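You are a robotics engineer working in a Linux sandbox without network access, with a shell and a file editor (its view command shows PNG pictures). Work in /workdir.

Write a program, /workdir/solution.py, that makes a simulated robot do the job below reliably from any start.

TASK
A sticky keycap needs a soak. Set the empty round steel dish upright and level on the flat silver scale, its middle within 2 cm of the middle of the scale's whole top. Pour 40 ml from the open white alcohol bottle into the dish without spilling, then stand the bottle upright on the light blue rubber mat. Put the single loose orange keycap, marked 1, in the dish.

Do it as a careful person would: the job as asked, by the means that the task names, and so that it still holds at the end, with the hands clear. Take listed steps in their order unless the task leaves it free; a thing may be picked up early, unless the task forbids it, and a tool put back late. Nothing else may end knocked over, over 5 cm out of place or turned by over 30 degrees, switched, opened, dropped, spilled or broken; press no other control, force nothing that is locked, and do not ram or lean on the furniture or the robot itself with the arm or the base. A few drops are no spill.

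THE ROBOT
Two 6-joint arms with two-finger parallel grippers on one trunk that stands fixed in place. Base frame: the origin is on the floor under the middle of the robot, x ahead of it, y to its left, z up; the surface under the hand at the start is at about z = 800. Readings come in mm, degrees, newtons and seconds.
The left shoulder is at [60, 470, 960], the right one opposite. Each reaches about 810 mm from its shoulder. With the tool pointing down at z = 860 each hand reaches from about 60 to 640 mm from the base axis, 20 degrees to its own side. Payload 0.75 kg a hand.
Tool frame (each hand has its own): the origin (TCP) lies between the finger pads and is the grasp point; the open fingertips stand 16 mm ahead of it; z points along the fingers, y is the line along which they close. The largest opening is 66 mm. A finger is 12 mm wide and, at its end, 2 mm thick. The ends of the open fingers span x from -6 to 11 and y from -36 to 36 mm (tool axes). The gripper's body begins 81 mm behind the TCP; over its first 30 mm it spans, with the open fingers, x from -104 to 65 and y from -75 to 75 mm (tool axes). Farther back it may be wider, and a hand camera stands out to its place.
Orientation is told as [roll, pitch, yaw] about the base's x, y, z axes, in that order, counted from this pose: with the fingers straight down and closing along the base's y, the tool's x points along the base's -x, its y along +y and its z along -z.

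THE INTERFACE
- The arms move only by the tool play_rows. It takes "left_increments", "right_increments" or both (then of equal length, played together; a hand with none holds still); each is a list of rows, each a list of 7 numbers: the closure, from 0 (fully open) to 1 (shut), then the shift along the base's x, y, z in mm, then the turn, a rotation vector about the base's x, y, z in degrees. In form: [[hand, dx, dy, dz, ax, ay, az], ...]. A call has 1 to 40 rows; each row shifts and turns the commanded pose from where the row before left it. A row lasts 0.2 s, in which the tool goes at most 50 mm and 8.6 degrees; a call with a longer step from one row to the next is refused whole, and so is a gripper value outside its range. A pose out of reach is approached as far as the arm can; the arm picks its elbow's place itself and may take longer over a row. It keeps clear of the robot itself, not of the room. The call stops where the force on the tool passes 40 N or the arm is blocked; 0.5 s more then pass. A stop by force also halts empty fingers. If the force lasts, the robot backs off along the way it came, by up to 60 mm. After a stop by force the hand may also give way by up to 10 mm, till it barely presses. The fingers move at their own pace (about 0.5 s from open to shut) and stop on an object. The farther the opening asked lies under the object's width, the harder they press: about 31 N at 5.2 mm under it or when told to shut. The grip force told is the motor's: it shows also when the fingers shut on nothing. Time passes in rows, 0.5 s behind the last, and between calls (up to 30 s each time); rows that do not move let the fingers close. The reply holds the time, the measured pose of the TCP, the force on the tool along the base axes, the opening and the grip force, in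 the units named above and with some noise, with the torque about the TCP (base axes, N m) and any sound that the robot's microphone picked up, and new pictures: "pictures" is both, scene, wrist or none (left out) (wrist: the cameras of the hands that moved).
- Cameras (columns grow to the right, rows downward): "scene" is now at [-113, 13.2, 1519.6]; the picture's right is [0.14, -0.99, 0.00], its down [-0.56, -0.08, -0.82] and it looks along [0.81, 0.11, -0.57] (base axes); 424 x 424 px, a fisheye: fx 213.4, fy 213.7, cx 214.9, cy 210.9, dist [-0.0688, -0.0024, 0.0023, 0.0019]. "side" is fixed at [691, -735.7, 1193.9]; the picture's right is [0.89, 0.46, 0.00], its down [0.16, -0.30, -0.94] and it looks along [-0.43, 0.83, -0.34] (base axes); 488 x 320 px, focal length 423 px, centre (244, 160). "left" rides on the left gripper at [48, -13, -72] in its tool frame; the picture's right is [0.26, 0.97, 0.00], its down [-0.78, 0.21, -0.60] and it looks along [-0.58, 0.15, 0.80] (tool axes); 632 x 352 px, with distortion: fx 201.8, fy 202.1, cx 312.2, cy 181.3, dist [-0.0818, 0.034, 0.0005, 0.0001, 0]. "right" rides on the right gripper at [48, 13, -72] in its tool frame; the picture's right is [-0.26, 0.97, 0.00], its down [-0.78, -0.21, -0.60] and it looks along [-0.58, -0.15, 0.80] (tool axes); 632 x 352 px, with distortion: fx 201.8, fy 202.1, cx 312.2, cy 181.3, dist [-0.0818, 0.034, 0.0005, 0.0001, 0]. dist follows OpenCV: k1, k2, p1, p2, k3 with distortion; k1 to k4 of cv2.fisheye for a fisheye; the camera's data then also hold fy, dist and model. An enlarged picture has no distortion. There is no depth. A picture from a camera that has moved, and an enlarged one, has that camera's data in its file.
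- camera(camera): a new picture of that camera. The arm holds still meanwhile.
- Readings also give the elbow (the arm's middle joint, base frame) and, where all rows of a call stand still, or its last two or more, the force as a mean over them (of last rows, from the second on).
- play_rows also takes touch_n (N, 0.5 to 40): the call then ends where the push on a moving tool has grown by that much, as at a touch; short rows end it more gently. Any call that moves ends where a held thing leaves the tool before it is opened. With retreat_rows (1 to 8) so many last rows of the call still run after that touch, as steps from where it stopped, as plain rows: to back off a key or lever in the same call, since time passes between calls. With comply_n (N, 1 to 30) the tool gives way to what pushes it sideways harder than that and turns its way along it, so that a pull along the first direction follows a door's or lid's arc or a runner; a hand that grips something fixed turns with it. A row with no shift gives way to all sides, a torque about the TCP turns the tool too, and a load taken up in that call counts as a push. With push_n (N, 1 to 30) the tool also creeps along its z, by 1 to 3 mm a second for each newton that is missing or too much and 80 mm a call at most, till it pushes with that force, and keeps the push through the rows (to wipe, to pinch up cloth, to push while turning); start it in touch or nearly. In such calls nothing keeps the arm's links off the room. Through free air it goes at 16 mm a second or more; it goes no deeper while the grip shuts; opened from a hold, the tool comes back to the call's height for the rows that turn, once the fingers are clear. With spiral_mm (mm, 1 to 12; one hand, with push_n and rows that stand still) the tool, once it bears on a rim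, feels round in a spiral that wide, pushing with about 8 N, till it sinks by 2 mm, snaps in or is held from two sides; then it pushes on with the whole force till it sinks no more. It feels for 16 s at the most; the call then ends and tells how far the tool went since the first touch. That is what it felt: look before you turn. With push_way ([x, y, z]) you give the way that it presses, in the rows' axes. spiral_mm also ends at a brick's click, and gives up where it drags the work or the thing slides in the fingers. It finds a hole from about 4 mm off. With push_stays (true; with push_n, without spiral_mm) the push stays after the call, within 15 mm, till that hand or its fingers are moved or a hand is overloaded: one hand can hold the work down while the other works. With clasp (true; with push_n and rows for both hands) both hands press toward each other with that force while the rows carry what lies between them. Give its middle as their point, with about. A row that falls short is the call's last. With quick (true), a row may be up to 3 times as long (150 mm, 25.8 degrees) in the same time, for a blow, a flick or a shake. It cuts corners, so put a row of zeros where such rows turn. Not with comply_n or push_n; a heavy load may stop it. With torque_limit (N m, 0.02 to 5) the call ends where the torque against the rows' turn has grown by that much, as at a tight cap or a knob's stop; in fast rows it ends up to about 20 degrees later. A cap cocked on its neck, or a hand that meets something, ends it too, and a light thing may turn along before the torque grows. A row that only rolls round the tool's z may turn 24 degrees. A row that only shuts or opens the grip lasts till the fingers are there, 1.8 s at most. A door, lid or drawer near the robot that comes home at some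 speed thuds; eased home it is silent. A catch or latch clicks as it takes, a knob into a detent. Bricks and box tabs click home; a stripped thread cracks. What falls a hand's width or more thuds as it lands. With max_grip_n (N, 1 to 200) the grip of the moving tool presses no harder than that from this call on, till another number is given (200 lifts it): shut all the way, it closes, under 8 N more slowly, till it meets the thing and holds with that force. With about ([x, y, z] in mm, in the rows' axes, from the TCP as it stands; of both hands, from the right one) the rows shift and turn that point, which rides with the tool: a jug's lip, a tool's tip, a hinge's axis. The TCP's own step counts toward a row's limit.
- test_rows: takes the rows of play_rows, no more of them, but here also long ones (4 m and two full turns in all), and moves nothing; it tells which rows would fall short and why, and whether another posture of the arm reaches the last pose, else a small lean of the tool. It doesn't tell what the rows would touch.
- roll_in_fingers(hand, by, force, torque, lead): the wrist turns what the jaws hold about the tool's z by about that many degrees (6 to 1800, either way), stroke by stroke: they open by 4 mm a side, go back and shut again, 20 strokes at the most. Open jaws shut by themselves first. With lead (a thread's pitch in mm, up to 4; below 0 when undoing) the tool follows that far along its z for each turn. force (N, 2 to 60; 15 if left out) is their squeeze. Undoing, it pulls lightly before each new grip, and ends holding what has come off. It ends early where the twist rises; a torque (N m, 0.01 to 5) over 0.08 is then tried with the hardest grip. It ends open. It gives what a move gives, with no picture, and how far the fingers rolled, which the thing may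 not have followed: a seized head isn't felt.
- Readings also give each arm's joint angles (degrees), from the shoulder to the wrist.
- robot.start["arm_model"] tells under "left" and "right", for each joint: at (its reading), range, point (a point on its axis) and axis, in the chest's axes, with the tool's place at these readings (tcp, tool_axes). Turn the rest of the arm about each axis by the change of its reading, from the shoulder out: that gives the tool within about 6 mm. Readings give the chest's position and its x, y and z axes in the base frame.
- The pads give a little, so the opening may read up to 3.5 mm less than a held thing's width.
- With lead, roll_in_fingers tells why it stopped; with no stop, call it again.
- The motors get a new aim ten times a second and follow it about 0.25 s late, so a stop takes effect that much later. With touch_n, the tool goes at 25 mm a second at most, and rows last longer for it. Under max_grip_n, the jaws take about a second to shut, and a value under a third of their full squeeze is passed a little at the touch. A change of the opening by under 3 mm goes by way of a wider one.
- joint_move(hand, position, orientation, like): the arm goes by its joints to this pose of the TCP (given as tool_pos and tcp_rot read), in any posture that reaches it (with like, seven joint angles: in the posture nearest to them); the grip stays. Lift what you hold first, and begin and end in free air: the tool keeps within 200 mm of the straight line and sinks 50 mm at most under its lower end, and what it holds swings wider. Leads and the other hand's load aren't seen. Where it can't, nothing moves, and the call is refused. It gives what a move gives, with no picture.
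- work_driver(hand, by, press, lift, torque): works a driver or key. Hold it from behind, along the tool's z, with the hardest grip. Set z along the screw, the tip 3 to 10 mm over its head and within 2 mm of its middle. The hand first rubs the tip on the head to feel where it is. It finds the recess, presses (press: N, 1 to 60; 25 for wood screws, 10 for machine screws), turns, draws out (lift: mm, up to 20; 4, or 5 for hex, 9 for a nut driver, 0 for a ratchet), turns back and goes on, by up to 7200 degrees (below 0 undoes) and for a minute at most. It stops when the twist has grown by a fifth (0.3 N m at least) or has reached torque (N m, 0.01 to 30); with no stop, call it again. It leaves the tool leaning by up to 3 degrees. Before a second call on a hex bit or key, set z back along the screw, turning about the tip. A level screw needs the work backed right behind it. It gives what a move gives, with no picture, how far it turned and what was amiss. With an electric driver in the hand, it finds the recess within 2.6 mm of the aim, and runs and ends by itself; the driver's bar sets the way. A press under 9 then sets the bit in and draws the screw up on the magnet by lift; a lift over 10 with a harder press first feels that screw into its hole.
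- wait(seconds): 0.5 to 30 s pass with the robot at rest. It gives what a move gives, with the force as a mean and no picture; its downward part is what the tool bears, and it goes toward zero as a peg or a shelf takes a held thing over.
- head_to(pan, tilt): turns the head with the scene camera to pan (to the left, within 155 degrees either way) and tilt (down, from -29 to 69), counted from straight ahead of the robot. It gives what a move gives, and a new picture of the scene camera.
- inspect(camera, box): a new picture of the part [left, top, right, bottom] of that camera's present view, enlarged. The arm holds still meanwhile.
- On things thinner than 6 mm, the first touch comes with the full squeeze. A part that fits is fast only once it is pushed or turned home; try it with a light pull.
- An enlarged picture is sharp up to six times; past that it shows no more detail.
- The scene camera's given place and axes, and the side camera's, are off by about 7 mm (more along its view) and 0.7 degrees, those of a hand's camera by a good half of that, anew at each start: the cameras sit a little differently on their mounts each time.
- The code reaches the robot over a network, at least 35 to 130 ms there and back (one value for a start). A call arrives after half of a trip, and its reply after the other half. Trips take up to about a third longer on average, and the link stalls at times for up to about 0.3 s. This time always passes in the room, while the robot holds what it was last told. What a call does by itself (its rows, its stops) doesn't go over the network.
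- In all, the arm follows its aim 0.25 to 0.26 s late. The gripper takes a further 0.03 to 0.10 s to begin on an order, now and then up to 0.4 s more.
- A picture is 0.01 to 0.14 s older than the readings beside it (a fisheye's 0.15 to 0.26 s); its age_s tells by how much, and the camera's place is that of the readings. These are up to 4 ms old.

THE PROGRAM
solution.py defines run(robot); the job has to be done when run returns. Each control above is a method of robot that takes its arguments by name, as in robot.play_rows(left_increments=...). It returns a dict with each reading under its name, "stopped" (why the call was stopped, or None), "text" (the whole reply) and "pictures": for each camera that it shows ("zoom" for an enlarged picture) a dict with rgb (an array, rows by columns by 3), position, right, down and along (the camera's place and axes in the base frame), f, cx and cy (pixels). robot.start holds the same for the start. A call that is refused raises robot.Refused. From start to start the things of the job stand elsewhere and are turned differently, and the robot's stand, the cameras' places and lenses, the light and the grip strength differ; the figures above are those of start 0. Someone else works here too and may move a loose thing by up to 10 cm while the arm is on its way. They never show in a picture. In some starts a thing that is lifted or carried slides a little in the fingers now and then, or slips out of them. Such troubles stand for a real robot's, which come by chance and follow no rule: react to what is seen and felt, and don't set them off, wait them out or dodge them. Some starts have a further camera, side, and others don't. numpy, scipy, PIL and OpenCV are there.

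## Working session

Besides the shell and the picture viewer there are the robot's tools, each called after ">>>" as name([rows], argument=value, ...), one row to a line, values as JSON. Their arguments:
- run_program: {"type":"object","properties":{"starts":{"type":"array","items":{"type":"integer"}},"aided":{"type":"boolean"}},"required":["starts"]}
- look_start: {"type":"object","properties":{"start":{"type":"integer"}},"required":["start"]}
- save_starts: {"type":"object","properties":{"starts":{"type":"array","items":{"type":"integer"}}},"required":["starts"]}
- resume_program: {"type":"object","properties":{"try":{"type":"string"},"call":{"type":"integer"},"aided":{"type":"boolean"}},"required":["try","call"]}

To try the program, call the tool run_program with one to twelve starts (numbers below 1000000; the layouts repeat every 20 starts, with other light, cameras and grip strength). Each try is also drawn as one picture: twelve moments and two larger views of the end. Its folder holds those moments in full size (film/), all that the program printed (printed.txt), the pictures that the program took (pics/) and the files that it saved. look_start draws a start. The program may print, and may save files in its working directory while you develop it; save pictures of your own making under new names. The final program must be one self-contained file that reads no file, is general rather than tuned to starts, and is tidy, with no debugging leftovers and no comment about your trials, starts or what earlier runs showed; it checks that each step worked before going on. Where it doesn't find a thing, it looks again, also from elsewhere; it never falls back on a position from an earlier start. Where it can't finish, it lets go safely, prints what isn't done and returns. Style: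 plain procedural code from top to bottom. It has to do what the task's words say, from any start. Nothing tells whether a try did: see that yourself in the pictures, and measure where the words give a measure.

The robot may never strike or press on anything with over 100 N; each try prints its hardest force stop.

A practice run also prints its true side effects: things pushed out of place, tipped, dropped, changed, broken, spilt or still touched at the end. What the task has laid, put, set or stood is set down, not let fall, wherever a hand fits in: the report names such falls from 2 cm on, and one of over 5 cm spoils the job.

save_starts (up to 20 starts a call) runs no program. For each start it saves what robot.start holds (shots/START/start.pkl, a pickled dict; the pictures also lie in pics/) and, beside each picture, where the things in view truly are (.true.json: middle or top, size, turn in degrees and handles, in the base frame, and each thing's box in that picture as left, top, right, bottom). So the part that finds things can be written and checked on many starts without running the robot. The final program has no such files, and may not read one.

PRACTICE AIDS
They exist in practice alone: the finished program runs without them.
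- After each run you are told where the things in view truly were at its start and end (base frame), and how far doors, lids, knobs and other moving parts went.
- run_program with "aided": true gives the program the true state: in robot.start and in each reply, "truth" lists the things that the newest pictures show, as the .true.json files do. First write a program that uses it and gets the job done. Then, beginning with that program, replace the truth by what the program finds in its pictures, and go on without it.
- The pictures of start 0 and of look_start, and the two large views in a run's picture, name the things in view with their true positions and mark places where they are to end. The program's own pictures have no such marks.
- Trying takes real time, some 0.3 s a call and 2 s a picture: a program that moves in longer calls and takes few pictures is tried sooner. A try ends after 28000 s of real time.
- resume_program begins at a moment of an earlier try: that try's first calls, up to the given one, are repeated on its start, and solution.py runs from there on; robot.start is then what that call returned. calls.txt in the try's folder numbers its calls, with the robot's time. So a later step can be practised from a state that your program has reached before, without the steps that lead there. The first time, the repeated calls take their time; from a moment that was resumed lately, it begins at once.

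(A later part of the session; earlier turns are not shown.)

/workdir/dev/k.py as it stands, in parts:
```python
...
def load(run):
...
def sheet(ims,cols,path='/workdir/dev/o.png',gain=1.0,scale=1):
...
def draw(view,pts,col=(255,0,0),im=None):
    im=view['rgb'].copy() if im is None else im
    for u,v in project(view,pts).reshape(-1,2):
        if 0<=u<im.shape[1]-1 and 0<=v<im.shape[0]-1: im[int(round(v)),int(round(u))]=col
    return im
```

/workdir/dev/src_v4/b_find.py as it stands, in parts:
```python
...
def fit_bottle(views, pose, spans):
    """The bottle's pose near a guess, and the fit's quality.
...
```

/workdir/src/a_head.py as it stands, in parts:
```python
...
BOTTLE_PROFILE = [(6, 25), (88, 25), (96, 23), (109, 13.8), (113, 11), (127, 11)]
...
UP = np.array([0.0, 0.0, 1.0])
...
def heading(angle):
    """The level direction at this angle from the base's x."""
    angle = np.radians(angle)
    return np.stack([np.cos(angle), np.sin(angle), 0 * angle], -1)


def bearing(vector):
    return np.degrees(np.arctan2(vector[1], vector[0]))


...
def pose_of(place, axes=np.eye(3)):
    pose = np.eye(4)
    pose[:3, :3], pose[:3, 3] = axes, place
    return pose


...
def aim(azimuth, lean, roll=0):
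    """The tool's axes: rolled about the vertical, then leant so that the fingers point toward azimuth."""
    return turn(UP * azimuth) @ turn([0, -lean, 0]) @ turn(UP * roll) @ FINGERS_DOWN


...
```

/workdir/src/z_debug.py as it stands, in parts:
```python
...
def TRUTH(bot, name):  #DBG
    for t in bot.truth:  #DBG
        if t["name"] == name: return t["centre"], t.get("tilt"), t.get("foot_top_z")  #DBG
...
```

```bash
cd /workdir; for s in 67 74; do echo == $s; awk '/search bottle/{p=1} p' runs/025_start$s/log.txt | grep -E 'INJECT|in hand|carry|TROUBLE|watch|look|set down|right fingers' | head -$([ $s = 67 ] && echo 62 || echo 30) | cut -c1-150; done
```

```text
== 67
right fingers 66.00 66.00 0.10
right look [-15.1   9.5   1.5   0.3   1.8   4.2] offset [-15.1   9.5   1.5] [-4.4 -0.4 -0.9]
right look [ 0.2  1.8  2.   1.  -0.4  0.1] offset [-14.8  11.3   3.4] [-4.2 -1.4 -1.3]
right look [ 1.2  2.   1.4  0.9 -0.4 -0.3] offset [-13.6  13.3   4.8] [-3.7 -2.3 -1.5]
right fingers 0 45.50 23.10
in hand [10.6 -1.  62.9] -54.50 0.73 true ([265.0, -168.0, 864.0], 0, [800.0, 928.0])
right look [-1.8 -1.2 -1.8 -0.7  0.2  0.3] offset [-15.4  12.1   3. ] [-4.  -1.6 -1.5]
in hand [10.4 -1.  62.1] -55.50 0.73 true ([263.0, -169.0, 898.0], 1, [834.0, 962.0])
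carry [ 253.4 -161.3  832. ] off [-2.6 -3.3  1.6 -1.6 -0.2  0.4] true ([263.0, -169.0, 898.0], 1, [834.0, 962.0])
right look [ 0.4  0.1  0.4  0.2 -0.  -0.1] offset [-15.   12.2   3.5] [-3.9 -1.8 -1.4]
in hand [10. -1. 62.] -55.00 0.75 true ([270.0, -165.0, 892.0], 1, [828.0, 957.0])
carry [ 257.1 -158.2  832. ] off [ 0.1 -1.1 -4.4  0.   0.5 -0.7] true ([270.0, -165.0, 892.0], 1, [828.0, 957.0])
right look [-0.  -0.1 -0.5 -0.1  0.1  0.1] offset [-15.   12.1   3. ] [-4.  -1.7 -1.5]
in hand [10. -1. 62.] -55.00 0.73 true ([270.0, -164.0, 901.0], 1, [836.0, 965.0])
carry [ 257.1 -158.2  832. ] off [ 0.8  0.6  4.2  0.2 -0.3  0.2] true ([270.0, -164.0, 901.0], 1, [836.0, 965.0])
right look [-0.3 -0.1  0.2 -0.  -0.  -0. ] offset [-15.3  12.1   3.2] [-4.  -1.7 -1.5]
in hand [10. -1. 62.] -55.00 0.73 true ([279.0, -155.0, 893.0], 0, [829.0, 957.0])
carry [ 267.8 -148.9  832. ] off [-1.9 -0.8 -3.7 -0.3  0.3  0.4] true ([279.0, -155.0, 893.0], 0, [829.0, 957.0])
right look [-0.4  0.4 -0.5 -0.2 -0.  -0. ] offset [-15.7  12.5   2.7] [-4.  -1.5 -1.5]
in hand [ 9.9 -1.  62.1] -55.50 0.73 true ([296.0, -141.0, 896.0], 0, [831.0, 960.0])
carry [ 284.6 -134.6  832. ] off [-1.3 -0.6 -0.8 -0.6 -0.1 -0.1] true ([296.0, -141.0, 896.0], 0, [831.0, 960.0])
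right look [-0.4  0.  -0.8 -0.3  0.1  0.1] offset [-16.2  12.5   1.8] [-4.1 -1.2 -1.5]
in hand [10.6 -1.5 62.4] -54.50 0.72 true ([319.0, -122.0, 895.0], 0, [831.0, 959.0])
carry [ 305.8 -116.5  832. ] off [ 0.1  0.3 -2.5  0.6  0.  -0.1] true ([319.0, -122.0, 895.0], 0, [831.0, 959.0])
right look [-0.5  0.4 -0.9 -0.8  0.1  0. ] offset [-16.7  12.9   0.9] [-4.2 -0.4 -1.4]
in hand [10. -1. 62.] -55.00 0.73 true ([341.0, -103.0, 895.0], 1, [831.0, 960.0])
carry [329.2 -96.4 832. ] off [-1.3 -0.8 -1.1 -1.2  0.5 -0. ] true ([341.0, -103.0, 895.0], 1, [831.0, 960.0])
right look [ 1.1  2.6 -2.2 -0.7  0.  -0.5] offset [-15.6  15.5  -1.3] [-3.7  0.3 -1.1]
in hand [10. -1. 62.] -55.00 0.74 true ([366.0, -83.0, 895.0], 0, [831.0, 959.0])
carry [352.7 -76.4 832. ] off [ 1.9  1.3 -2.8 -1.  -0.3 -0.6] true ([366.0, -83.0, 895.0], 0, [831.0, 959.0])
INJECT bottle [354.5 -75.1 829.2]
right fingers 54.50 54.50 0.10
right fingers 0 43.00 22.30
right look LOST offset [-15.6  15.5  -1.3] [-3.7  0.3 -1.1]
in hand [22.   0.5 93.6] -51.50 0.37 true ([383.0, -82.0, 866.0], 14, [797.0, 936.0])
carry [373.8 -58.3 832. ] off [-0.7  0.8  3.2  0.2  0.4 -0.3] true ([383.0, -82.0, 866.0], 14, [797.0, 936.0])
right look LOST offset [-15.6  15.5  -1.3] [-3.7  0.3 -1.1]
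in hand [25.   0.5 96.5] -55.00 0.35 true ([396.0, -74.0, 866.0], 25, [797.0, 934.0])
carry [390.6 -43.9 832. ] off [-1.3  2.5  2.4  0.4  0.5 -0.3] true ([396.0, -74.0, 866.0], 25, [797.0, 934.0])
right look [-1.1 -5.3  1.5 -0.   1.2  0.1] offset [-16.7  10.2   0.2] [-4.5  0.4 -0.2]
in hand [27.7 -0.  97.9] -58.00 0.33 true ([408.0, -71.0, 865.0], 29, [795.0, 934.0])
carry [401.4 -34.7 832. ] off [-3.4 -5.   1.6  0.2  1.4  0.2] true ([408.0, -71.0, 865.0], 29, [795.0, 934.0])
right look LOST offset [-16.7  10.2   0.2] [-4.5  0.4 -0.2]
in hand [25.7  1.5 99.8] -65.00 0.34 true ([413.0, -67.0, 864.0], 33, [793.0, 935.0])
carry [405.1 -31.5 832. ] off [-0.2 -0.4 -1.3 -0.2 -0.   0.3] true ([413.0, -67.0, 864.0], 33, [793.0, 935.0])
in hand [ 26.6   1.  100.5] -65.00 0.32 true ([413.0, -67.0, 864.0], 33, [793.0, 935.0])
left look [-0.5 -2.2 -1.   1.9  2.  -1.1] offset [-14.3   4.1  -1.2] [1.8 1.2 6.2]
watch [ -4.7 -14.4  -5.6   4.5   0.1   0. ] 0.22 est [ 64.9 -76.4 889. ] 4.32 true ([414.0, -66.0, 864.0], 33, [793.0, 935.0]) [349.0, 20.0, 833.0]
TROUBLE the held bottle was not seen
right look LOST offset [-16.7  10.2   0.2] [-4.5  0.4 -0.2]
in hand [ 26.1   1.5 100.6] -65.50 0.32 true ([415.0, -66.0, 864.0], 33, [793.0, 935.0])
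carry [405.5 -31.5 832. ] off [ 0.2  0.1 -1.   0.  -0.1 -0.1] true ([415.0, -66.0, 864.0], 33, [793.0, 935.0])
right look LOST offset [-16.7  10.2   0.2] [-4.5  0.4 -0.2]
in hand [-6.9 -0.  98.3] -33.50 0.24 true ([417.0, -93.0, 860.0], 46, [790.0, 930.0])
TROUBLE the bottle has slid in the fingers
right fingers 66.00 66.00 0.10
left look [ 2.1  2.8  1.5  2.6 -1.   0.6] offset [-12.2   6.9   0.3] [-1.   1.4  5.6]
left look [-1.3 -0.  -1.  -0.1  0.   0.1] offset [-13.6   6.9  -0.7] [-0.9  1.3  5.5]
left look [ 3.6  0.7  1.1 -0.2  0.1  0.1] offset [-10.    7.6   0.4] [-0.7  1.3  5.4]
right fingers 66.00 66.00 0.00
right look [  9.9 -11.    1.4  -7.1  -0.5   0.4] offset [-6.7 -0.8  1.6] [ 2.   3.2 -0.6]
right fingers 66.00 66.00 0.00
== 74
right fingers 66.00 66.10 0.00
right look [  1.8 -12.3  -0.1   1.4   3.4  -5.7] offset [  1.8 -12.3  -0.1] [2.7 0.1 6.3]
right look [ 0.9 -0.4 -0.2 -0.3  0.4  0.2] offset [  2.7 -12.7  -0.4] [2.4 0.5 6.3]
right look [-0.  -0.9 -0.5 -0.2  0.3  0.1] offset [  2.7 -13.5  -0.8] [2.2 0.8 6.4]
right fingers 0 45.90 33.40
in hand [ 7.5 -0.  57.6] -55.50 0.74 true ([467.0, -262.0, 864.0], 0, [800.0, 928.0])
right look [ 0.7  0.   0.8  0.2 -0.1 -0. ] offset [  3.3 -13.5  -0. ] [2.3 0.6 6.4]
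in hand [ 6.9 -0.  56.3] -58.00 0.61 true ([468.0, -262.0, 895.0], 1, [831.0, 960.0])
carry [ 469.7 -268.5  832. ] off [-0.9 -1.5  2.2 -2.1  1.1 -0. ] true ([468.0, -262.0, 895.0], 1, [831.0, 960.0])
right look [-0.2 -0.2 -0.3 -0.1 -0.   0. ] offset [  3.1 -13.7  -0.4] [2.3 0.7 6.3]
in hand [ 6.9 -0.  57.2] -57.50 0.61 true ([467.0, -258.0, 892.0], 2, [827.0, 957.0])
carry [ 469.6 -263.2  832. ] off [-0.1 -0.9 -1.6  0.1 -0.  -0.2] true ([467.0, -258.0, 892.0], 2, [827.0, 957.0])
right look [ 0.4  0.6  0.1 -0.   0.  -0. ] offset [  3.5 -13.   -0.3] [2.3 0.7 6.3]
in hand [ 7.4 -0.  57.2] -57.50 0.63 true ([466.0, -242.0, 894.0], 3, [829.0, 960.0])
carry [ 469.4 -247.8  832. ] off [-0.3  0.1  0.1  0.1 -0.3  0. ] true ([466.0, -242.0, 894.0], 3, [829.0, 960.0])
right look [ 0.8  0.6  0.2 -0.   0.  -0. ] offset [  4.3 -12.4  -0.1] [2.4 0.7 6.4]
in hand [ 8.4 -0.5 57.7] -57.00 0.64 true ([467.0, -217.0, 893.0], 3, [828.0, 959.0])
carry [ 469.1 -223.7  832. ] off [ 0.3  0.5 -1.2  0.6 -0.2 -0.1] true ([467.0, -217.0, 893.0], 3, [828.0, 959.0])
right look [ 0.7  0.7  0.6 -0.   0.  -0. ] offset [  4.9 -11.7   0.5] [2.4 0.8 6.4]
in hand [ 7.5 -0.  57.6] -56.50 0.62 true ([467.0, -186.0, 895.0], 2, [830.0, 960.0])
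carry [ 468.7 -193.3  832. ] off [ 1.4  1.3  0.4  0.3 -0.1  0.1] true ([467.0, -186.0, 895.0], 2, [830.0, 960.0])
right look [ 2.3 -0.5  0.2  0.5  0.6  0.7] offset [  7.2 -12.2   0.6] [1.4 0.4 6.5]
in hand [ 7.4 -0.5 57.2] -57.00 0.62 true ([466.0, -154.0, 894.0], 2, [829.0, 959.0])
carry [ 468.3 -159.6  832. ] off [ 2.1 -0.9 -0.1 -0.1  0.8  0.8] true ([466.0, -154.0, 894.0], 2, [829.0, 959.0])
right look [ 0.1  3.7 -0.6 -0.8 -0.6 -1.7] offset [ 7.4 -8.5  0. ] [3.3 1.2 6.8]
in hand [ 7.  -0.  57.1] -56.50 0.65 true ([463.0, -119.0, 894.0], 3, [829.0, 960.0])
carry [ 467.9 -125.9  832. ] off [ 0.9  3.6 -0.9 -0.4 -0.7 -1.9] true ([463.0, -119.0, 894.0], 3, [829.0, 960.0])
right look [-0.2 -1.5  3.2  0.7  0.7  0.2] offset [  7.2 -10.    3.2] [2.7 0.6 7.4]
in hand [ 6.5  0.5 57.6] -56.50 0.64 true ([463.0, -91.0, 895.0], 3, [829.0, 960.0])
carry [467.5 -95.4 832. ] off [-0.7 -0.3  1.6  0.4  1.   0. ] true ([463.0, -91.0, 895.0], 3, [829.0, 960.0])
```

```bash
cd /workdir; for s in 74 69; do echo == $s; awk '/INJECT bottle/{p=1} p' runs/025_start$s/log.txt | grep -E 'INJECT|in hand|TROUBLE|set down|right fingers|search' | head -$([ $s = 74 ] && echo 40 || echo 28) | cut -c1-130; done; grep -E "INJECT|TROUBLE|search|take" runs/025_start58/log.txt | head -12 | cut -c1-150; grep -h INJECT runs/025*/log.txt
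```

```text
== 74
INJECT bottle [466.8 -95.7 833.6]
right fingers 54.90 54.90 0.10
right fingers 0 44.50 33.00
in hand [ 7.4 -0.5 89.6] -66.00 0.52 true ([465.0, -78.0, 866.0], 13, [798.0, 935.0])
TROUBLE the bottle has slid in the fingers
in hand [ 7.1 -0.5 89.6] -66.50 0.52 true ([463.0, -79.0, 887.0], 15, [818.0, 955.0])
in hand [ 9.7 -0.  92. ] -76.00 0.50 true ([462.0, -79.0, 901.0], 14, [833.0, 970.0])
TROUBLE the bottle has slid in the fingers
in hand [ 6.8 -0.5 89.3] -64.50 0.51 true ([461.0, -80.0, 898.0], 14, [830.0, 966.0])
TROUBLE the bottle has slid in the fingers
in hand [ 8.9  0.5 92.2] -76.00 0.51 true ([461.0, -80.0, 898.0], 14, [830.0, 967.0])
TROUBLE the bottle has slid in the fingers
in hand [ 9.4  0.5 91.7] -76.00 0.51 true ([462.0, -80.0, 900.0], 14, [831.0, 968.0])
in hand [ 7.5 -0.5 89.6] -66.00 0.51 true ([461.0, -85.0, 896.0], 13, [827.0, 964.0])
TROUBLE the bottle has slid in the fingers
in hand [ 7.2 -0.5 89.2] -66.50 0.51 true ([461.0, -86.0, 900.0], 13, [832.0, 968.0])
in hand [ 7.5 -0.5 89.6] -66.00 0.53 true ([459.0, -91.0, 900.0], 12, [832.0, 969.0])
in hand [ 8.3 -0.5 90.6] -69.50 0.52 true ([461.0, -107.0, 902.0], 12, [834.0, 970.0])
in hand [ 9.5 -0.  92. ] -76.00 0.51 true ([459.0, -131.0, 899.0], 8, [832.0, 966.0])
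in hand [ 9.8  0.5 92. ] -75.50 0.52 true ([461.0, -157.0, 899.0], 2, [834.0, 964.0])
in hand [11.7 -0.  93.5] -73.50 0.52 true ([462.0, -190.0, 900.0], 2, [835.0, 965.0])
in hand [10.3 -0.  92.4] -75.50 0.52 true ([461.0, -221.0, 899.0], 2, [834.0, 964.0])
in hand [10.  -0.  92.5] -76.00 0.51 true ([460.0, -245.0, 899.0], 3, [833.0, 965.0])
in hand [ 9.5 -0.  91.5] -68.00 0.55 true ([467.0, -260.0, 891.0], 5, [824.0, 957.0])
== 69
INJECT bottle [ 542.3 -135.3  834.7]
right fingers 54.60 54.70 0.30
right fingers 0 48.40 23.60
in hand [-20.3  -2.   92.1] -33.00 0.36 true ([571.0, -133.0, 869.0], 8, [802.0, 937.0])
in hand [-17.1  -1.5  91.9] -33.00 0.37 true ([582.0, -144.0, 869.0], 7, [801.0, 936.0])
in hand [-19.2   2.   88.4] -51.00 0.40 true ([585.0, -146.0, 868.0], 6, [802.0, 935.0])
TROUBLE the bottle has slid in the fingers
in hand [-5.1  1.5 90.2] -69.00 0.43 true ([588.0, -148.0, 886.0], 6, [819.0, 953.0])
TROUBLE the bottle has slid in the fingers
in hand [-3.8  2.  90.9] -65.50 0.43 true ([589.0, -149.0, 892.0], 6, [825.0, 959.0])
in hand [-7.1  4.  89.3] -66.00 0.43 true ([587.0, -148.0, 894.0], 6, [827.0, 960.0])
in hand [-8.2  4.  89.2] -67.00 0.42 true ([579.0, -153.0, 892.0], 7, [824.0, 960.0])
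in hand [-7.3  4.  89.8] -65.50 0.41 true ([579.0, -157.0, 892.0], 11, [823.0, 962.0])
in hand [-11.3   5.   87.3] -68.00 0.42 true ([578.0, -154.0, 891.0], 13, [822.0, 961.0])
set down [3.6 3.2 6.1] true [([347.0, 20.0, 833.0], 0, [818.0, 849.0]), ([577.0, -156.0, 869.0], 14, [800.0, 939.0]), ([330.0, -25
right fingers 66.00 65.80 0.00
search dish [344.   17.7 818. ] None 0.95
search bottle [ 590.  -149.6  800. ] None [0.83, 0.13, 0.18, 0.11, 0.04]
search keycap [ 325.9 -251.7  800.    -3.1    0. ] None [0.36]
right fingers 66.00 65.80 0.10
right fingers 28 27.90 0.00
right fingers 0 16.70 12.00
INJECT keycap [ 327.1 -239.7  831.6]
right fingers 25.70 25.80 0.10
right fingers 0 0.00 6.50
TROUBLE injected drop
right fingers 28 28.00 0.10
search dish [344.   17.7 818. ] None 0.95
search dish [272.8 381.5 800. ] None 0.79
take dish 0 [272.8 381.5 800. ] [273.5 382.2 800. ] 0.79
take dish 1 [273.5 382.2 800. ] [273.8 382.  800. ] 0.64
take dish 2 [273.8 382.  800. ] [274. 382. 800.] 0.53
take dish 2 [274. 382. 800.] [274.5 382.2 800. ] 0.55
INJECT dish [328.9 199.5 839.4]
TROUBLE injected drop
search dish [ 559.2 -100.5  800. ] ('left', (440, 300)) 0.55
take dish 0 [ 559.2 -100.5  800. ] None 0.10
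TROUBLE the dish was not where it had been seen
TROUBLE the dish was not found
TROUBLE the dish was not found
INJECT dish [328.9 199.5 839.4]
INJECT dish [303.7 197.5 836.8]
INJECT bottle [354.5 -75.1 829.2]
INJECT dish [351.8 153.1 836.9]
INJECT bottle [ 542.3 -135.3  834.7]
INJECT keycap [ 327.1 -239.7  831.6]
INJECT dish [421.6  55.9 837.8]
INJECT bottle [466.8 -95.7 833.6]
```

```bash
cd /workdir; cat > dev/b5.py <<'E'
exec(open('/workdir/dev/k.py').read())
ims=[]
nom=np.linalg.inv(pose_of([8,0,60],aim(0,55)))
def outline(p):
    h=np.arange(0,128,4.);r=np.interp(h,*np.transpose(BOTTLE_PROFILE))
    pts=[np.c_[0*h,s*r,h] for s in(1,-1)]+[UP*111+12.8*heading(np.arange(0,360,10))]
    return np.vstack(pts)@p[:3,:3].T+p[:3,3]
for run,idx in [('025_start67',[0,9,10,11]),('025_start74',[9,12,20]),('025_start69',[])]:
    I=[r for r in load(run) if r.tag=='inhand']
    S=[n for n,r in enumerate(I) if np.linalg.inv(r.pose)[2,3]>80]
    for n in ([0] if '67' in run else [])+S[:1]+S[2:3]+(S[-2:-1] if '67' not in run else []):
        r=I[n]; p,q=fit_bottle([r.view],nom,[26,1,36,0,0]); p2,q2=fit_bottle([r.view],nom,[26,3,36,12,0])
        print(run,n,np.linalg.inv(p)[:3,3],'%.2f'%q,'|',np.linalg.inv(p2)[:3,3],'%.1f %.2f'%(bearing(p2[[2,0],2]*[-1,1]),q2),TRUTH(r,'alcohol bottle'))
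        ims.append(draw(r.view,outline(p))[:,100:530])
sheet(ims,3,gain=1.2)
E
python3 dev/b5.py
```

```text
025_start67 0 [10.5 -1.  62.5] 0.72 | [10.6 -1.  62.9] -54.5 0.73 ([265.0, -168.0, 864.0], 0, [800.0, 928.0])
025_start67 9 [16.5  2.5 94. ] 0.38 | [ 7.1  6.  92.2] -61.5 0.47 ([383.0, -82.0, 866.0], 14, [797.0, 936.0])
025_start67 11 [29.  -0.5 96.5] 0.27 | [11.5  7.5 95.5] -66.5 0.40 ([408.0, -71.0, 865.0], 29, [795.0, 934.0])
025_start74 9 [-9.5  2.5 82.5] 0.46 | [-5.8  2.5 83. ] -59.5 0.47 ([465.0, -78.0, 866.0], 13, [798.0, 935.0])
025_start74 11 [-12.    2.5  81.5] 0.44 | [ 6.6 -0.5 89.4] -66.5 0.50 ([462.0, -79.0, 901.0], 14, [833.0, 970.0])
025_start74 23 [-8.5  1.5 83. ] 0.45 | [ 8.7 -0.5 91.2] -69.5 0.51 ([460.0, -245.0, 899.0], 3, [833.0, 965.0])
025_start69 1 [ 4.   1.5 83. ] 0.53 | [ 4.8  1.5 83.4] -53.5 0.55 ([248.0, -237.0, 874.0], 1, [810.0, 939.0])
025_start69 3 [ 4.5  1.  83.5] 0.55 | [ 4.8  1.  83.5] -54.5 0.56 ([248.0, -239.0, 895.0], 1, [831.0, 960.0])
025_start69 52 [-18.    2.5  88. ] 0.41 | [-17.7   2.5  88.9] -52.0 0.42 ([579.0, -157.0, 892.0], 11, [823.0, 962.0])
```

View /workdir/dev/o.png

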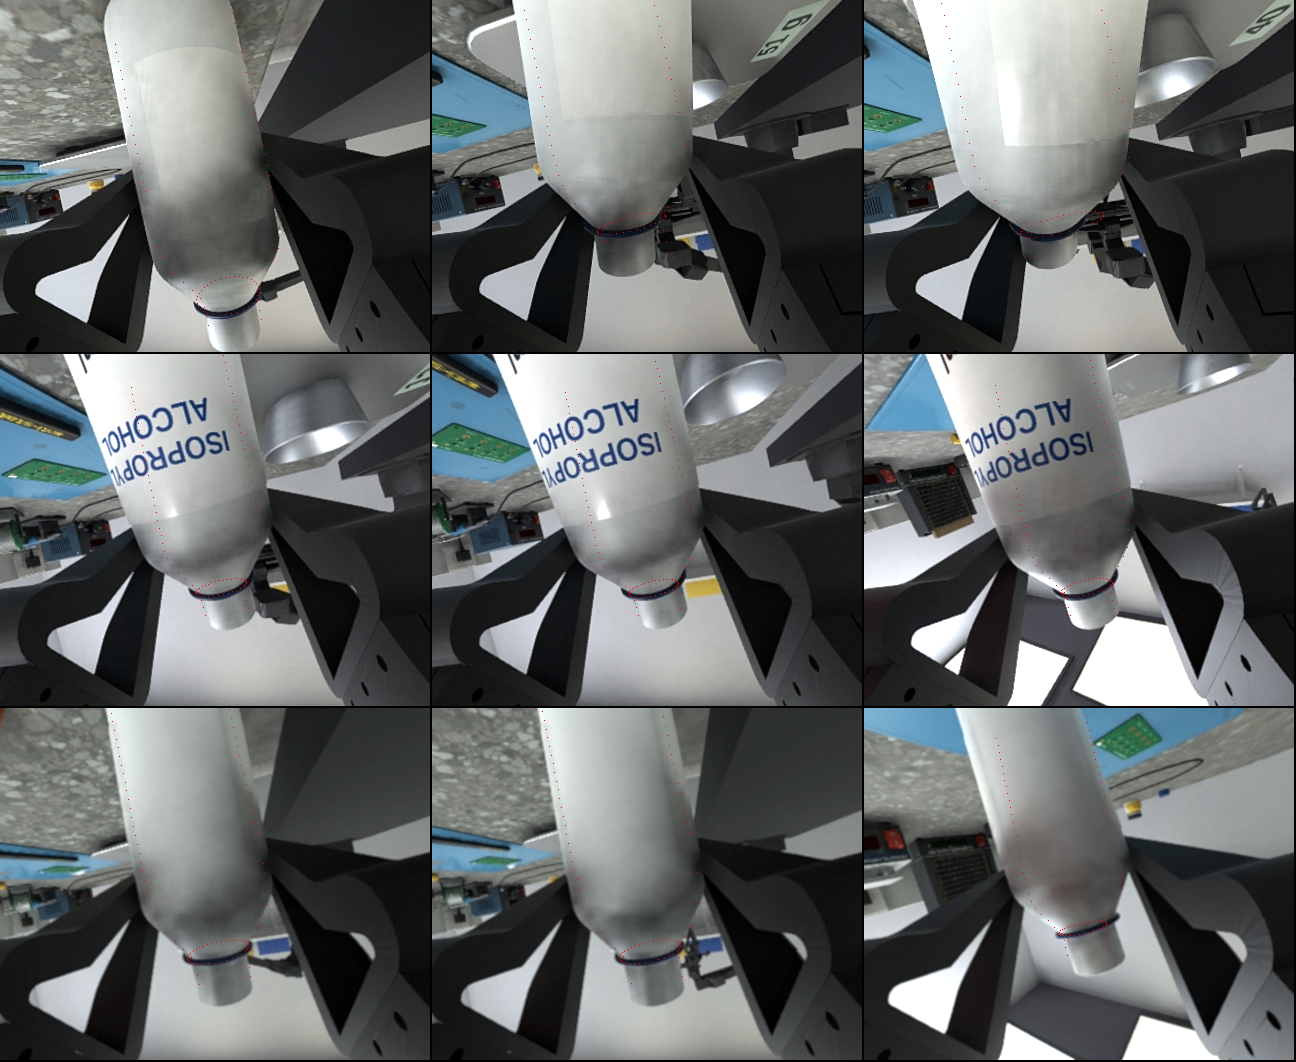

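```bash
cd /workdir && ls && ls dev src && wc -l src/*.py && cat dev/build.sh && cat src/a_head.py
```

```text
dev
pics
runs
shots
solution.py
src
start0
dev:
b1.py
b2.py
b3.py
b4.py
b5.py
build.sh
cal.pkl
calib.py
calib2.py
d1.py
d5.py
dd.py
digit_data.pkl
digits.py
e.py
ed.py
exp1.py
exp2.py
exp3.py
k.py
k1.py
k10.py
k11.py
k2.py
k3.py
k4.py
k5.py
k6.py
k7.py
k8.py
k9.py
lay.py
lib0.py
m.png
m1.py
m2.png
moves.pkl
o.png
o2.png
p2.py
p3.py
p4.py
plan.py
play.py
play2.py
play3.py
play4.py
rep.sh
s1.py
scene0.png
scene1.png
src_v1
src_v2
src_v3
src_v4
sum.sh
tfind.py
tipfit.py
truth.py
vis0.py
w1.py
w2.py
x_drop.py
x_reach.py
x_slip.py

src:
a_head.py
b_find.py
c_arm.py
d_job.py
z_debug.py
  320 src/a_head.py
  251 src/b_find.py
  224 src/c_arm.py
  498 src/d_job.py
   16 src/z_debug.py
 1309 total
#!/bin/sh
cd /workdir
if [ "$1" = final ]; then cat src/[a-y]_*.py | grep -v '#DBG$' > solution.py; else cat src/*.py $1 > solution.py; fi
python3 -c "import ast;ast.parse(open('solution.py').read())" && wc -l solution.py
"""Soak a keycap: dish on the scale, 40 ml of alcohol into it, bottle on the mat, keycap in the dish.

The head camera maps the bench. The hand cameras find their own true places on that map by the
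bench's speckles, which corrects the arms' readings. The scale's display meters the pour.
Lengths are in mm and angles in degrees. A pose is a 4 x 4 matrix in the base frame.
"""
import contextlib
import itertools
import time
from types import SimpleNamespace

import cv2
import numpy as np
from scipy.ndimage import map_coordinates
from scipy.optimize import least_squares
from scipy.spatial.transform import Rotation

STEPS = ["set the dish on the scale", "pour 40 ml", "stand the bottle on the mat", "put the keycap in the dish"]
GRAMS_TO_POUR = 40 * 0.786  # isopropyl alcohol
GRAMS_A_DEGREE = 4.7  # what leaves the bottle as it tips further

BENCH = 800.0
SCALE_TOP = BENCH + 18
SCALE_SIZE = (217.0, 167.8)
DISPLAY_AT, DISPLAY_SIZE, DIGITS_AT = -85.5, (24.0, 61.0), -83.5
DIGIT_SHAPES = [
    "  .++.     ..+.     .++.     ..+.       .+.   .++++.    ..+.   .++++++.   .++.     .++.  ",
    " .#++#+   .+##.    +#++#+   +#++#+     .##+   +#++++   .+++#+  .+#####.  +#++#+   +#++#+ ",
    " ++. +#.  +++#.   .++. +#. .++  +#.    +##+   #+       +#. ++      .+#. .#+  +#. .#+ .+#.",
    ".#+  +#.  . +#.    ..  +#.  .   +#.   +++#+  .#+..    .#+          .#.   #+  +#. .#+  +#.",
    ".#+  .#.    +#.       .##     .+#+   .#..#+  .#####.  .#++++.     .#+    .#++#+  .#+  +#+",
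    ".#+  .#+    +#.      .##.     +##.   ++ .#+  .++++##. .##++##.    +#.    .####+   +#++##+",
    ".#+  +#.    +#.     .##.      ..+#. +#...#+.      +#+ .#+  +#+   .#+    .#+  +#.  .++++#+",
    ".#+  +#.    +#.    .#+.    ...  +#+ +######+  .   .#+ .#+  .#+   +#+    .#+  .#+      +#.",
    " +#..##    .+#+.  .##+.... .#+..+#+ ....+#+. .#+..+#.  +#..+#.   +#.    .#+  +#+  ++..## ",
    " .####.  .+#####+ .######+  +####+.     .#+   +####+   .####+    ##.     +##+#+.  +####. ",
    "  .++.    .......  .......   .++.        ..    .++.     ..+.     ..       .++.     .+..  ",
]
MAT_TOP = BENCH + 3
DISH_RADIUS, DISH_HEIGHT, DISH_FLOOR, DISH_FLARE = 35.3, 30.0, 3.0, 15.0
BOTTLE_HEIGHT, BOTTLE_WAIST, BOTTLE_RADIUS, NECK_RADIUS = 128.0, 60.0, 25.0, 11.0
RING_HEIGHT, RING_RADIUS = 111.0, 12.8
BOTTLE_PROFILE = [(6, 25), (88, 25), (96, 23), (109, 13.8), (113, 11), (127, 11)]
KEY_CORNERS = np.array([(x, y, z) for half, z in [(9, 0), (6.5, 9)] for x in (-half, half) for y in (-half, half)])
KEY_TILTS = UPRIGHT, ON_ITS_SIDE, UPSIDE_DOWN = 0.0, 105.0, 180.0  # how the keycap can rest
FINGER_OUTLINE = [(14.3, 45.8, -10), (9.1, 34.4, 16), (9.1, 33, 16), (-0.7, 33, 16), (-10.6, 35.4, -14)]

SIDE = {"left": 1, "right": -1}
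UPPER_ARM, FOREARM, HAND_LENGTH, UPPER_ARM_LEAN = 305.8, 300.0, 200.0, 11.23
JOINT_RANGE = np.array([[-175, -104, 32, -175, 2, -175], [175, 70, 178, 175, 126, 175]])  # the elbow stays bent
JOINT_PLAY = np.array([0.1, 1.1, 0.35, 0.05, 0.05, 0.05])
FULL_OPENING, FINGER_MIDDLE, FINGER_END = 66.0, 3.0, 16.0
FAST, STEADY, SLOW = 36.0, 20.0, 8.0  # mm a row

# For each thing: the distances at which the hand looks on its way, its opening then, its squeeze in newtons,
# the least and most opening of a good grip, and the gap that is kept under the carried thing.
GRIPS = {
    "dish": SimpleNamespace(stages=(90, 35, 0), wide=26, squeeze=200, least=1.2, most=9, gap=20),
    "bottle": SimpleNamespace(stages=(130, 65, 0), wide=FULL_OPENING, squeeze=200, least=36, most=54, gap=14),
    "keycap": SimpleNamespace(stages=(80, 30, 0), wide=28, squeeze=12, least=6, most=26, gap=14),
}

MAP_BOX = (170.0, -540.0, 790.0, 580.0)
MAP_STEP = 0.8
UP = np.array([0.0, 0.0, 1.0])
NOWHERE = np.full(3, np.inf)
FINGERS_DOWN = np.diag([-1.0, 1.0, -1.0])


# ---------------------------------------------------------------- geometry

def turn(vector):
    """The matrix of a rotation vector."""
    return cv2.Rodrigues(np.radians(np.asarray(vector, float)))[0]


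def turn_vector(matrix):
    return Rotation.from_matrix(matrix).as_rotvec(degrees=True)


def unit(vector):
    return vector / np.linalg.norm(vector, axis=-1, keepdims=True)


def heading(angle):
    """The level direction at this angle from the base's x."""
    angle = np.radians(angle)
    return np.stack([np.cos(angle), np.sin(angle), 0 * angle], -1)


def bearing(vector):
    return np.degrees(np.arctan2(vector[1], vector[0]))


def at(point, height):
    return np.array([point[0], point[1], height], float)


def apart(a, b):
    """The level distance of two points."""
    return float(np.hypot(a[0] - b[0], a[1] - b[1]))


def pose_of(place, axes=np.eye(3)):
    pose = np.eye(4)
    pose[:3, :3], pose[:3, 3] = axes, place
    return pose


def moved(pose, shift):
    return pose_of(pose[:3, 3] + shift, pose[:3, :3])


def backed(pose, distance):
    return moved(pose, -distance * pose[:3, 2])


def step_between(start, end):
    """The shift and the turn that lead from one pose to another."""
    return np.r_[end[:3, 3] - start[:3, 3], turn_vector(end[:3, :3] @ start[:3, :3].T)]


def aim(azimuth, lean, roll=0):
    """The tool's axes: rolled about the vertical, then leant so that the fingers point toward azimuth."""
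    return turn(UP * azimuth) @ turn([0, -lean, 0]) @ turn(UP * roll) @ FINGERS_DOWN


def lattice(*axes):
    return np.array(list(itertools.product(*axes)), float)


def neighbours(leads, step, counts):
    """All values within so many steps of any of the leads."""
    steps = step * lattice(*[np.arange(-count, count + 1) for count in counts])
    return np.unique((leads[:, None] + steps).reshape(-1, len(counts)).round(3), axis=0)


# ---------------------------------------------------------------- cameras

def view_of(picture):
    axes = np.array([picture["right"], picture["down"], picture["along"]], float).T
    return dict(rgb=picture["rgb"].astype(np.float32), place=np.array(picture["position"], float),
                axes=Rotation.from_matrix(axes).as_matrix(), model=picture.get("model"), dist=picture.get("dist"),
                f=np.array([picture["f"], picture.get("fy", picture["f"])]),
                centre=np.array([picture["cx"], picture["cy"]]) - 0.5)


def shifted(view, error):
    """The view with its camera shifted by error[:3] and turned by error[3:]."""
    return dict(view, place=view["place"] + error[:3], axes=turn(error[3:]) @ view["axes"])


def project(view, points):
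    local = (np.asarray(points, float) - view["place"]) @ view["axes"]
    xy = local[..., :2] / np.maximum(local[..., 2:], 1e-3)
    k = view["dist"]
    if view["model"] == "fisheye":
        r = np.linalg.norm(xy, axis=-1, keepdims=True) + 1e-9
        t = np.arctan(r)
        xy = xy * t * (1 + k[0] * t ** 2 + k[1] * t ** 4 + k[2] * t ** 6 + k[3] * t ** 8) / r
    elif view["model"] == "radial":
        x, y = np.clip(xy[..., 0], -4, 4), np.clip(xy[..., 1], -4, 4)
        rr = x * x + y * y
        gain = 1 + k[0] * rr + k[1] * rr ** 2 + k[4] * rr ** 3
        xy = np.stack([x * gain + 2 * k[2] * x * y + k[3] * (rr + 2 * x * x),
                       y * gain + 2 * k[3] * x * y + k[2] * (rr + 2 * y * y)], -1)
    return xy * view["f"] + view["centre"]


def rays(view, pixels):
    xy = (np.asarray(pixels, float) - view["centre"]) / view["f"]
    if view["model"] == "radial":
        xy = cv2.undistortPointsIter(xy.reshape(-1, 1, 2), np.eye(3), np.array(view["dist"], float), None, None,
                                     (cv2.TERM_CRITERIA_COUNT, 15, 0)).reshape(xy.shape)
    return np.concatenate([xy, np.ones_like(xy[..., :1])], -1) @ view["axes"].T


def on_level(view, directions, height):
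    """Where rays of this view meet a level plane."""
    return view["place"] + directions * (height - view["place"][2]) / np.minimum(directions[..., 2:], -1e-3)


def sample(image, pixels):
    return map_coordinates(image, [pixels[..., 1], pixels[..., 0]], order=1)


def inside(view, pixels):
    """How many pixels these places lie within the picture's border."""
    rows, columns = view["rgb"].shape[:2]
    return np.minimum(pixels, [columns - 1, rows - 1] - pixels).min(-1)


def paint(views, points):
    """The colours that the views show at a 2-D array of points; black where none sees them."""
    total, weights = np.zeros(points.shape, np.float32), np.zeros(points.shape[:2], np.float32)
    for view in views:
        pixels = project(view, points).astype(np.float32)
        weight = np.clip(inside(view, pixels), 0, 30).astype(np.float32)
        total += cv2.remap(view["rgb"], pixels, None, cv2.INTER_LINEAR) * weight[..., None]
        weights += weight
    return total / np.maximum(weights, 1e-6)[..., None]


def from_above(views, height, box=MAP_BOX, step=MAP_STEP):
    """A level plane as seen from above (rows along x, columns along y), and each pixel's place."""
    x, y = np.meshgrid(np.arange(box[0], box[2], step), np.arange(box[1], box[3], step), indexing="ij")
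    points = np.dstack([x, y, np.full_like(x, height)])
    return paint(views, points), points


def around(point, reach):
    return point[0] - reach, point[1] - reach, point[0] + reach, point[1] + reach


def blur(image, sigma):
    return cv2.GaussianBlur(image, (0, 0), sigma)


def correlate(image, kernel):
    return cv2.filter2D(image, -1, kernel, borderType=cv2.BORDER_CONSTANT)


def brightness(rgb):
    return np.log(rgb.mean(-1) + 8)


def slopes(image, sigma):
    image = blur(image, sigma)
    return cv2.Sobel(image, cv2.CV_32F, 1, 0) / 8, cv2.Sobel(image, cv2.CV_32F, 0, 1) / 8


def edge_field(rgb, sigma):
    """Edges of either sign as a complex field: twice their angle, and a strength of up to 1."""
    gx, gy = slopes(np.log(rgb + 8), sigma)
    field = ((gx + 1j * gy) ** 2).mean(-1)
    return field / (np.abs(field) + (0.02 / sigma) ** 2)


def outline_score(field, pixels):
    """How well lines (..., points, 2) lie on edges of their own direction, from -1 to 1."""
    along = np.gradient(pixels, axis=-2)
    along = along[..., 0] + 1j * along[..., 1]
    return -(sample(field, pixels) * np.conj(along) ** 2 / (np.abs(along) ** 2 + 1e-9)).real.mean(-1)


def best_view(views, point):
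    return max(views, key=lambda view: inside(view, project(view, point)))


# ---------------------------------------------------------------- where the cameras truly are

def speckles(grey):
    level = np.log(grey + 8)
    return blur(level, 0.7) - blur(level, 4)


def expected_picture(view, bench_map):
    """The mapped bench top as this view should show it."""
    rows, columns = view["rgb"].shape[:2]
    coarse = np.dstack(np.meshgrid(np.arange(columns // 2), np.arange(rows // 2))) * 2 + 0.5
    directions = cv2.resize(rays(view, coarse), (2 * columns, 2 * rows))
    cells = (on_level(view, directions, BENCH)[..., 1::-1] - MAP_BOX[1::-1]) / MAP_STEP
    fine = cv2.remap(bench_map, cells.astype(np.float32), None, cv2.INTER_LINEAR)
    return cv2.resize(fine, (columns, rows), interpolation=cv2.INTER_AREA)


def match_patches(expected, seen, reach, half, least):
    """Pairs of pixels where a patch of the expected picture is found in the seen one."""
    pattern, padded = speckles(expected), np.pad(speckles(seen), reach)
    pairs = []
    for y in range(half, seen.shape[0] - half - 1, 14):
        for x in range(half, seen.shape[1] - half - 1, 14):
            window = np.s_[y - half:y + half + 1, x - half:x + half + 1]
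            if expected[window].min() < 5 or pattern[window].std() < 0.012:
                continue
            area = padded[y - half:y + half + 1 + 2 * reach, x - half:x + half + 1 + 2 * reach]
            fit = cv2.matchTemplate(area, pattern[window], cv2.TM_CCOEFF_NORMED)
            _, peak, _, (i, j) = cv2.minMaxLoc(fit)
            if peak > least and 0 < i < 2 * reach and 0 < j < 2 * reach:
                dx = (fit[j, i - 1] - fit[j, i + 1]) / (2 * (fit[j, i - 1] + fit[j, i + 1] - 2 * peak) - 1e-9)
                dy = (fit[j - 1, i] - fit[j + 1, i]) / (2 * (fit[j - 1, i] + fit[j + 1, i] - 2 * peak) - 1e-9)
                pairs.append((x, y, x + i - reach + dx, y + j - reach + dy))
    return np.array(pairs).reshape(-1, 4)


def locate_view(view, bench_map):
    """The view with its camera where the bench's speckles put it, or None."""
    error, seen = np.zeros(6), view["rgb"].mean(-1)
    for reach, half, least in [(45, 12, 0.45), (7, 10, 0.55), (3, 10, 0.6)]:
        guess = shifted(view, error)
        pairs = match_patches(expected_picture(guess, bench_map), seen, reach, half, least)
        if len(pairs) < 12:
            return None
        points, pixels = on_level(guess, rays(guess, pairs[:, :2]), BENCH), pairs[:, 2:]
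        flat = rays(dict(view, axes=np.eye(3)), pixels)[:, :2]
        homography, agree = cv2.findHomography(points[:, :2], flat, cv2.RANSAC, 0.012 if reach > 7 else 0.006,
                                               maxIters=5000)
        if homography is None:
            return None
        points, pixels = points[agree[:, 0] > 0], pixels[agree[:, 0] > 0]
        error = least_squares(lambda e: np.r_[(project(shifted(view, e), points) - pixels).ravel(),
                                              e[:3] / 60, e[3:] / 15], error, loss="soft_l1", f_scale=0.5).x
    misses = np.linalg.norm(project(shifted(view, error), points) - pixels, axis=1)
    plausible = np.linalg.norm(error[:3]) < 70 and np.linalg.norm(error[3:]) < 14
    return shifted(view, error) if plausible and (misses < 0.8).sum() >= 25 else None


def mount_shift(view):
    """How far a hand camera sits from its given place, by the open fingers' outlines, and the fit's quality."""
    corners = np.array(FINGER_OUTLINE)
    edges = np.vstack([np.linspace(corners[i], corners[i + 1], n + 2)[1:-1] for i, n in [(0, 20), (2, 10), (3, 20)]])
    leads = np.zeros((1, 3))
    for sigma, step, count in [(2.5, 2, 8), (1.5, 0.8, 2), (0.8, 0.2, 2)]:
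        level, tries, scores = blur(brightness(view["rgb"]), sigma), neighbours(leads, step, [count] * 3), 0
        for side in (1, -1):
            pixels = project(view, edges * [1, side, 1] - tries[:, None])
            outward = unit(np.gradient(pixels, axis=1))[..., ::-1] * [-side, side] * sigma
            scores += np.tanh((sample(level, pixels + outward) - sample(level, pixels - outward)) / 0.6).mean(1) / 2
        leads = tries[np.argsort(-scores)[:40]]
    return leads[0], scores.max()
```

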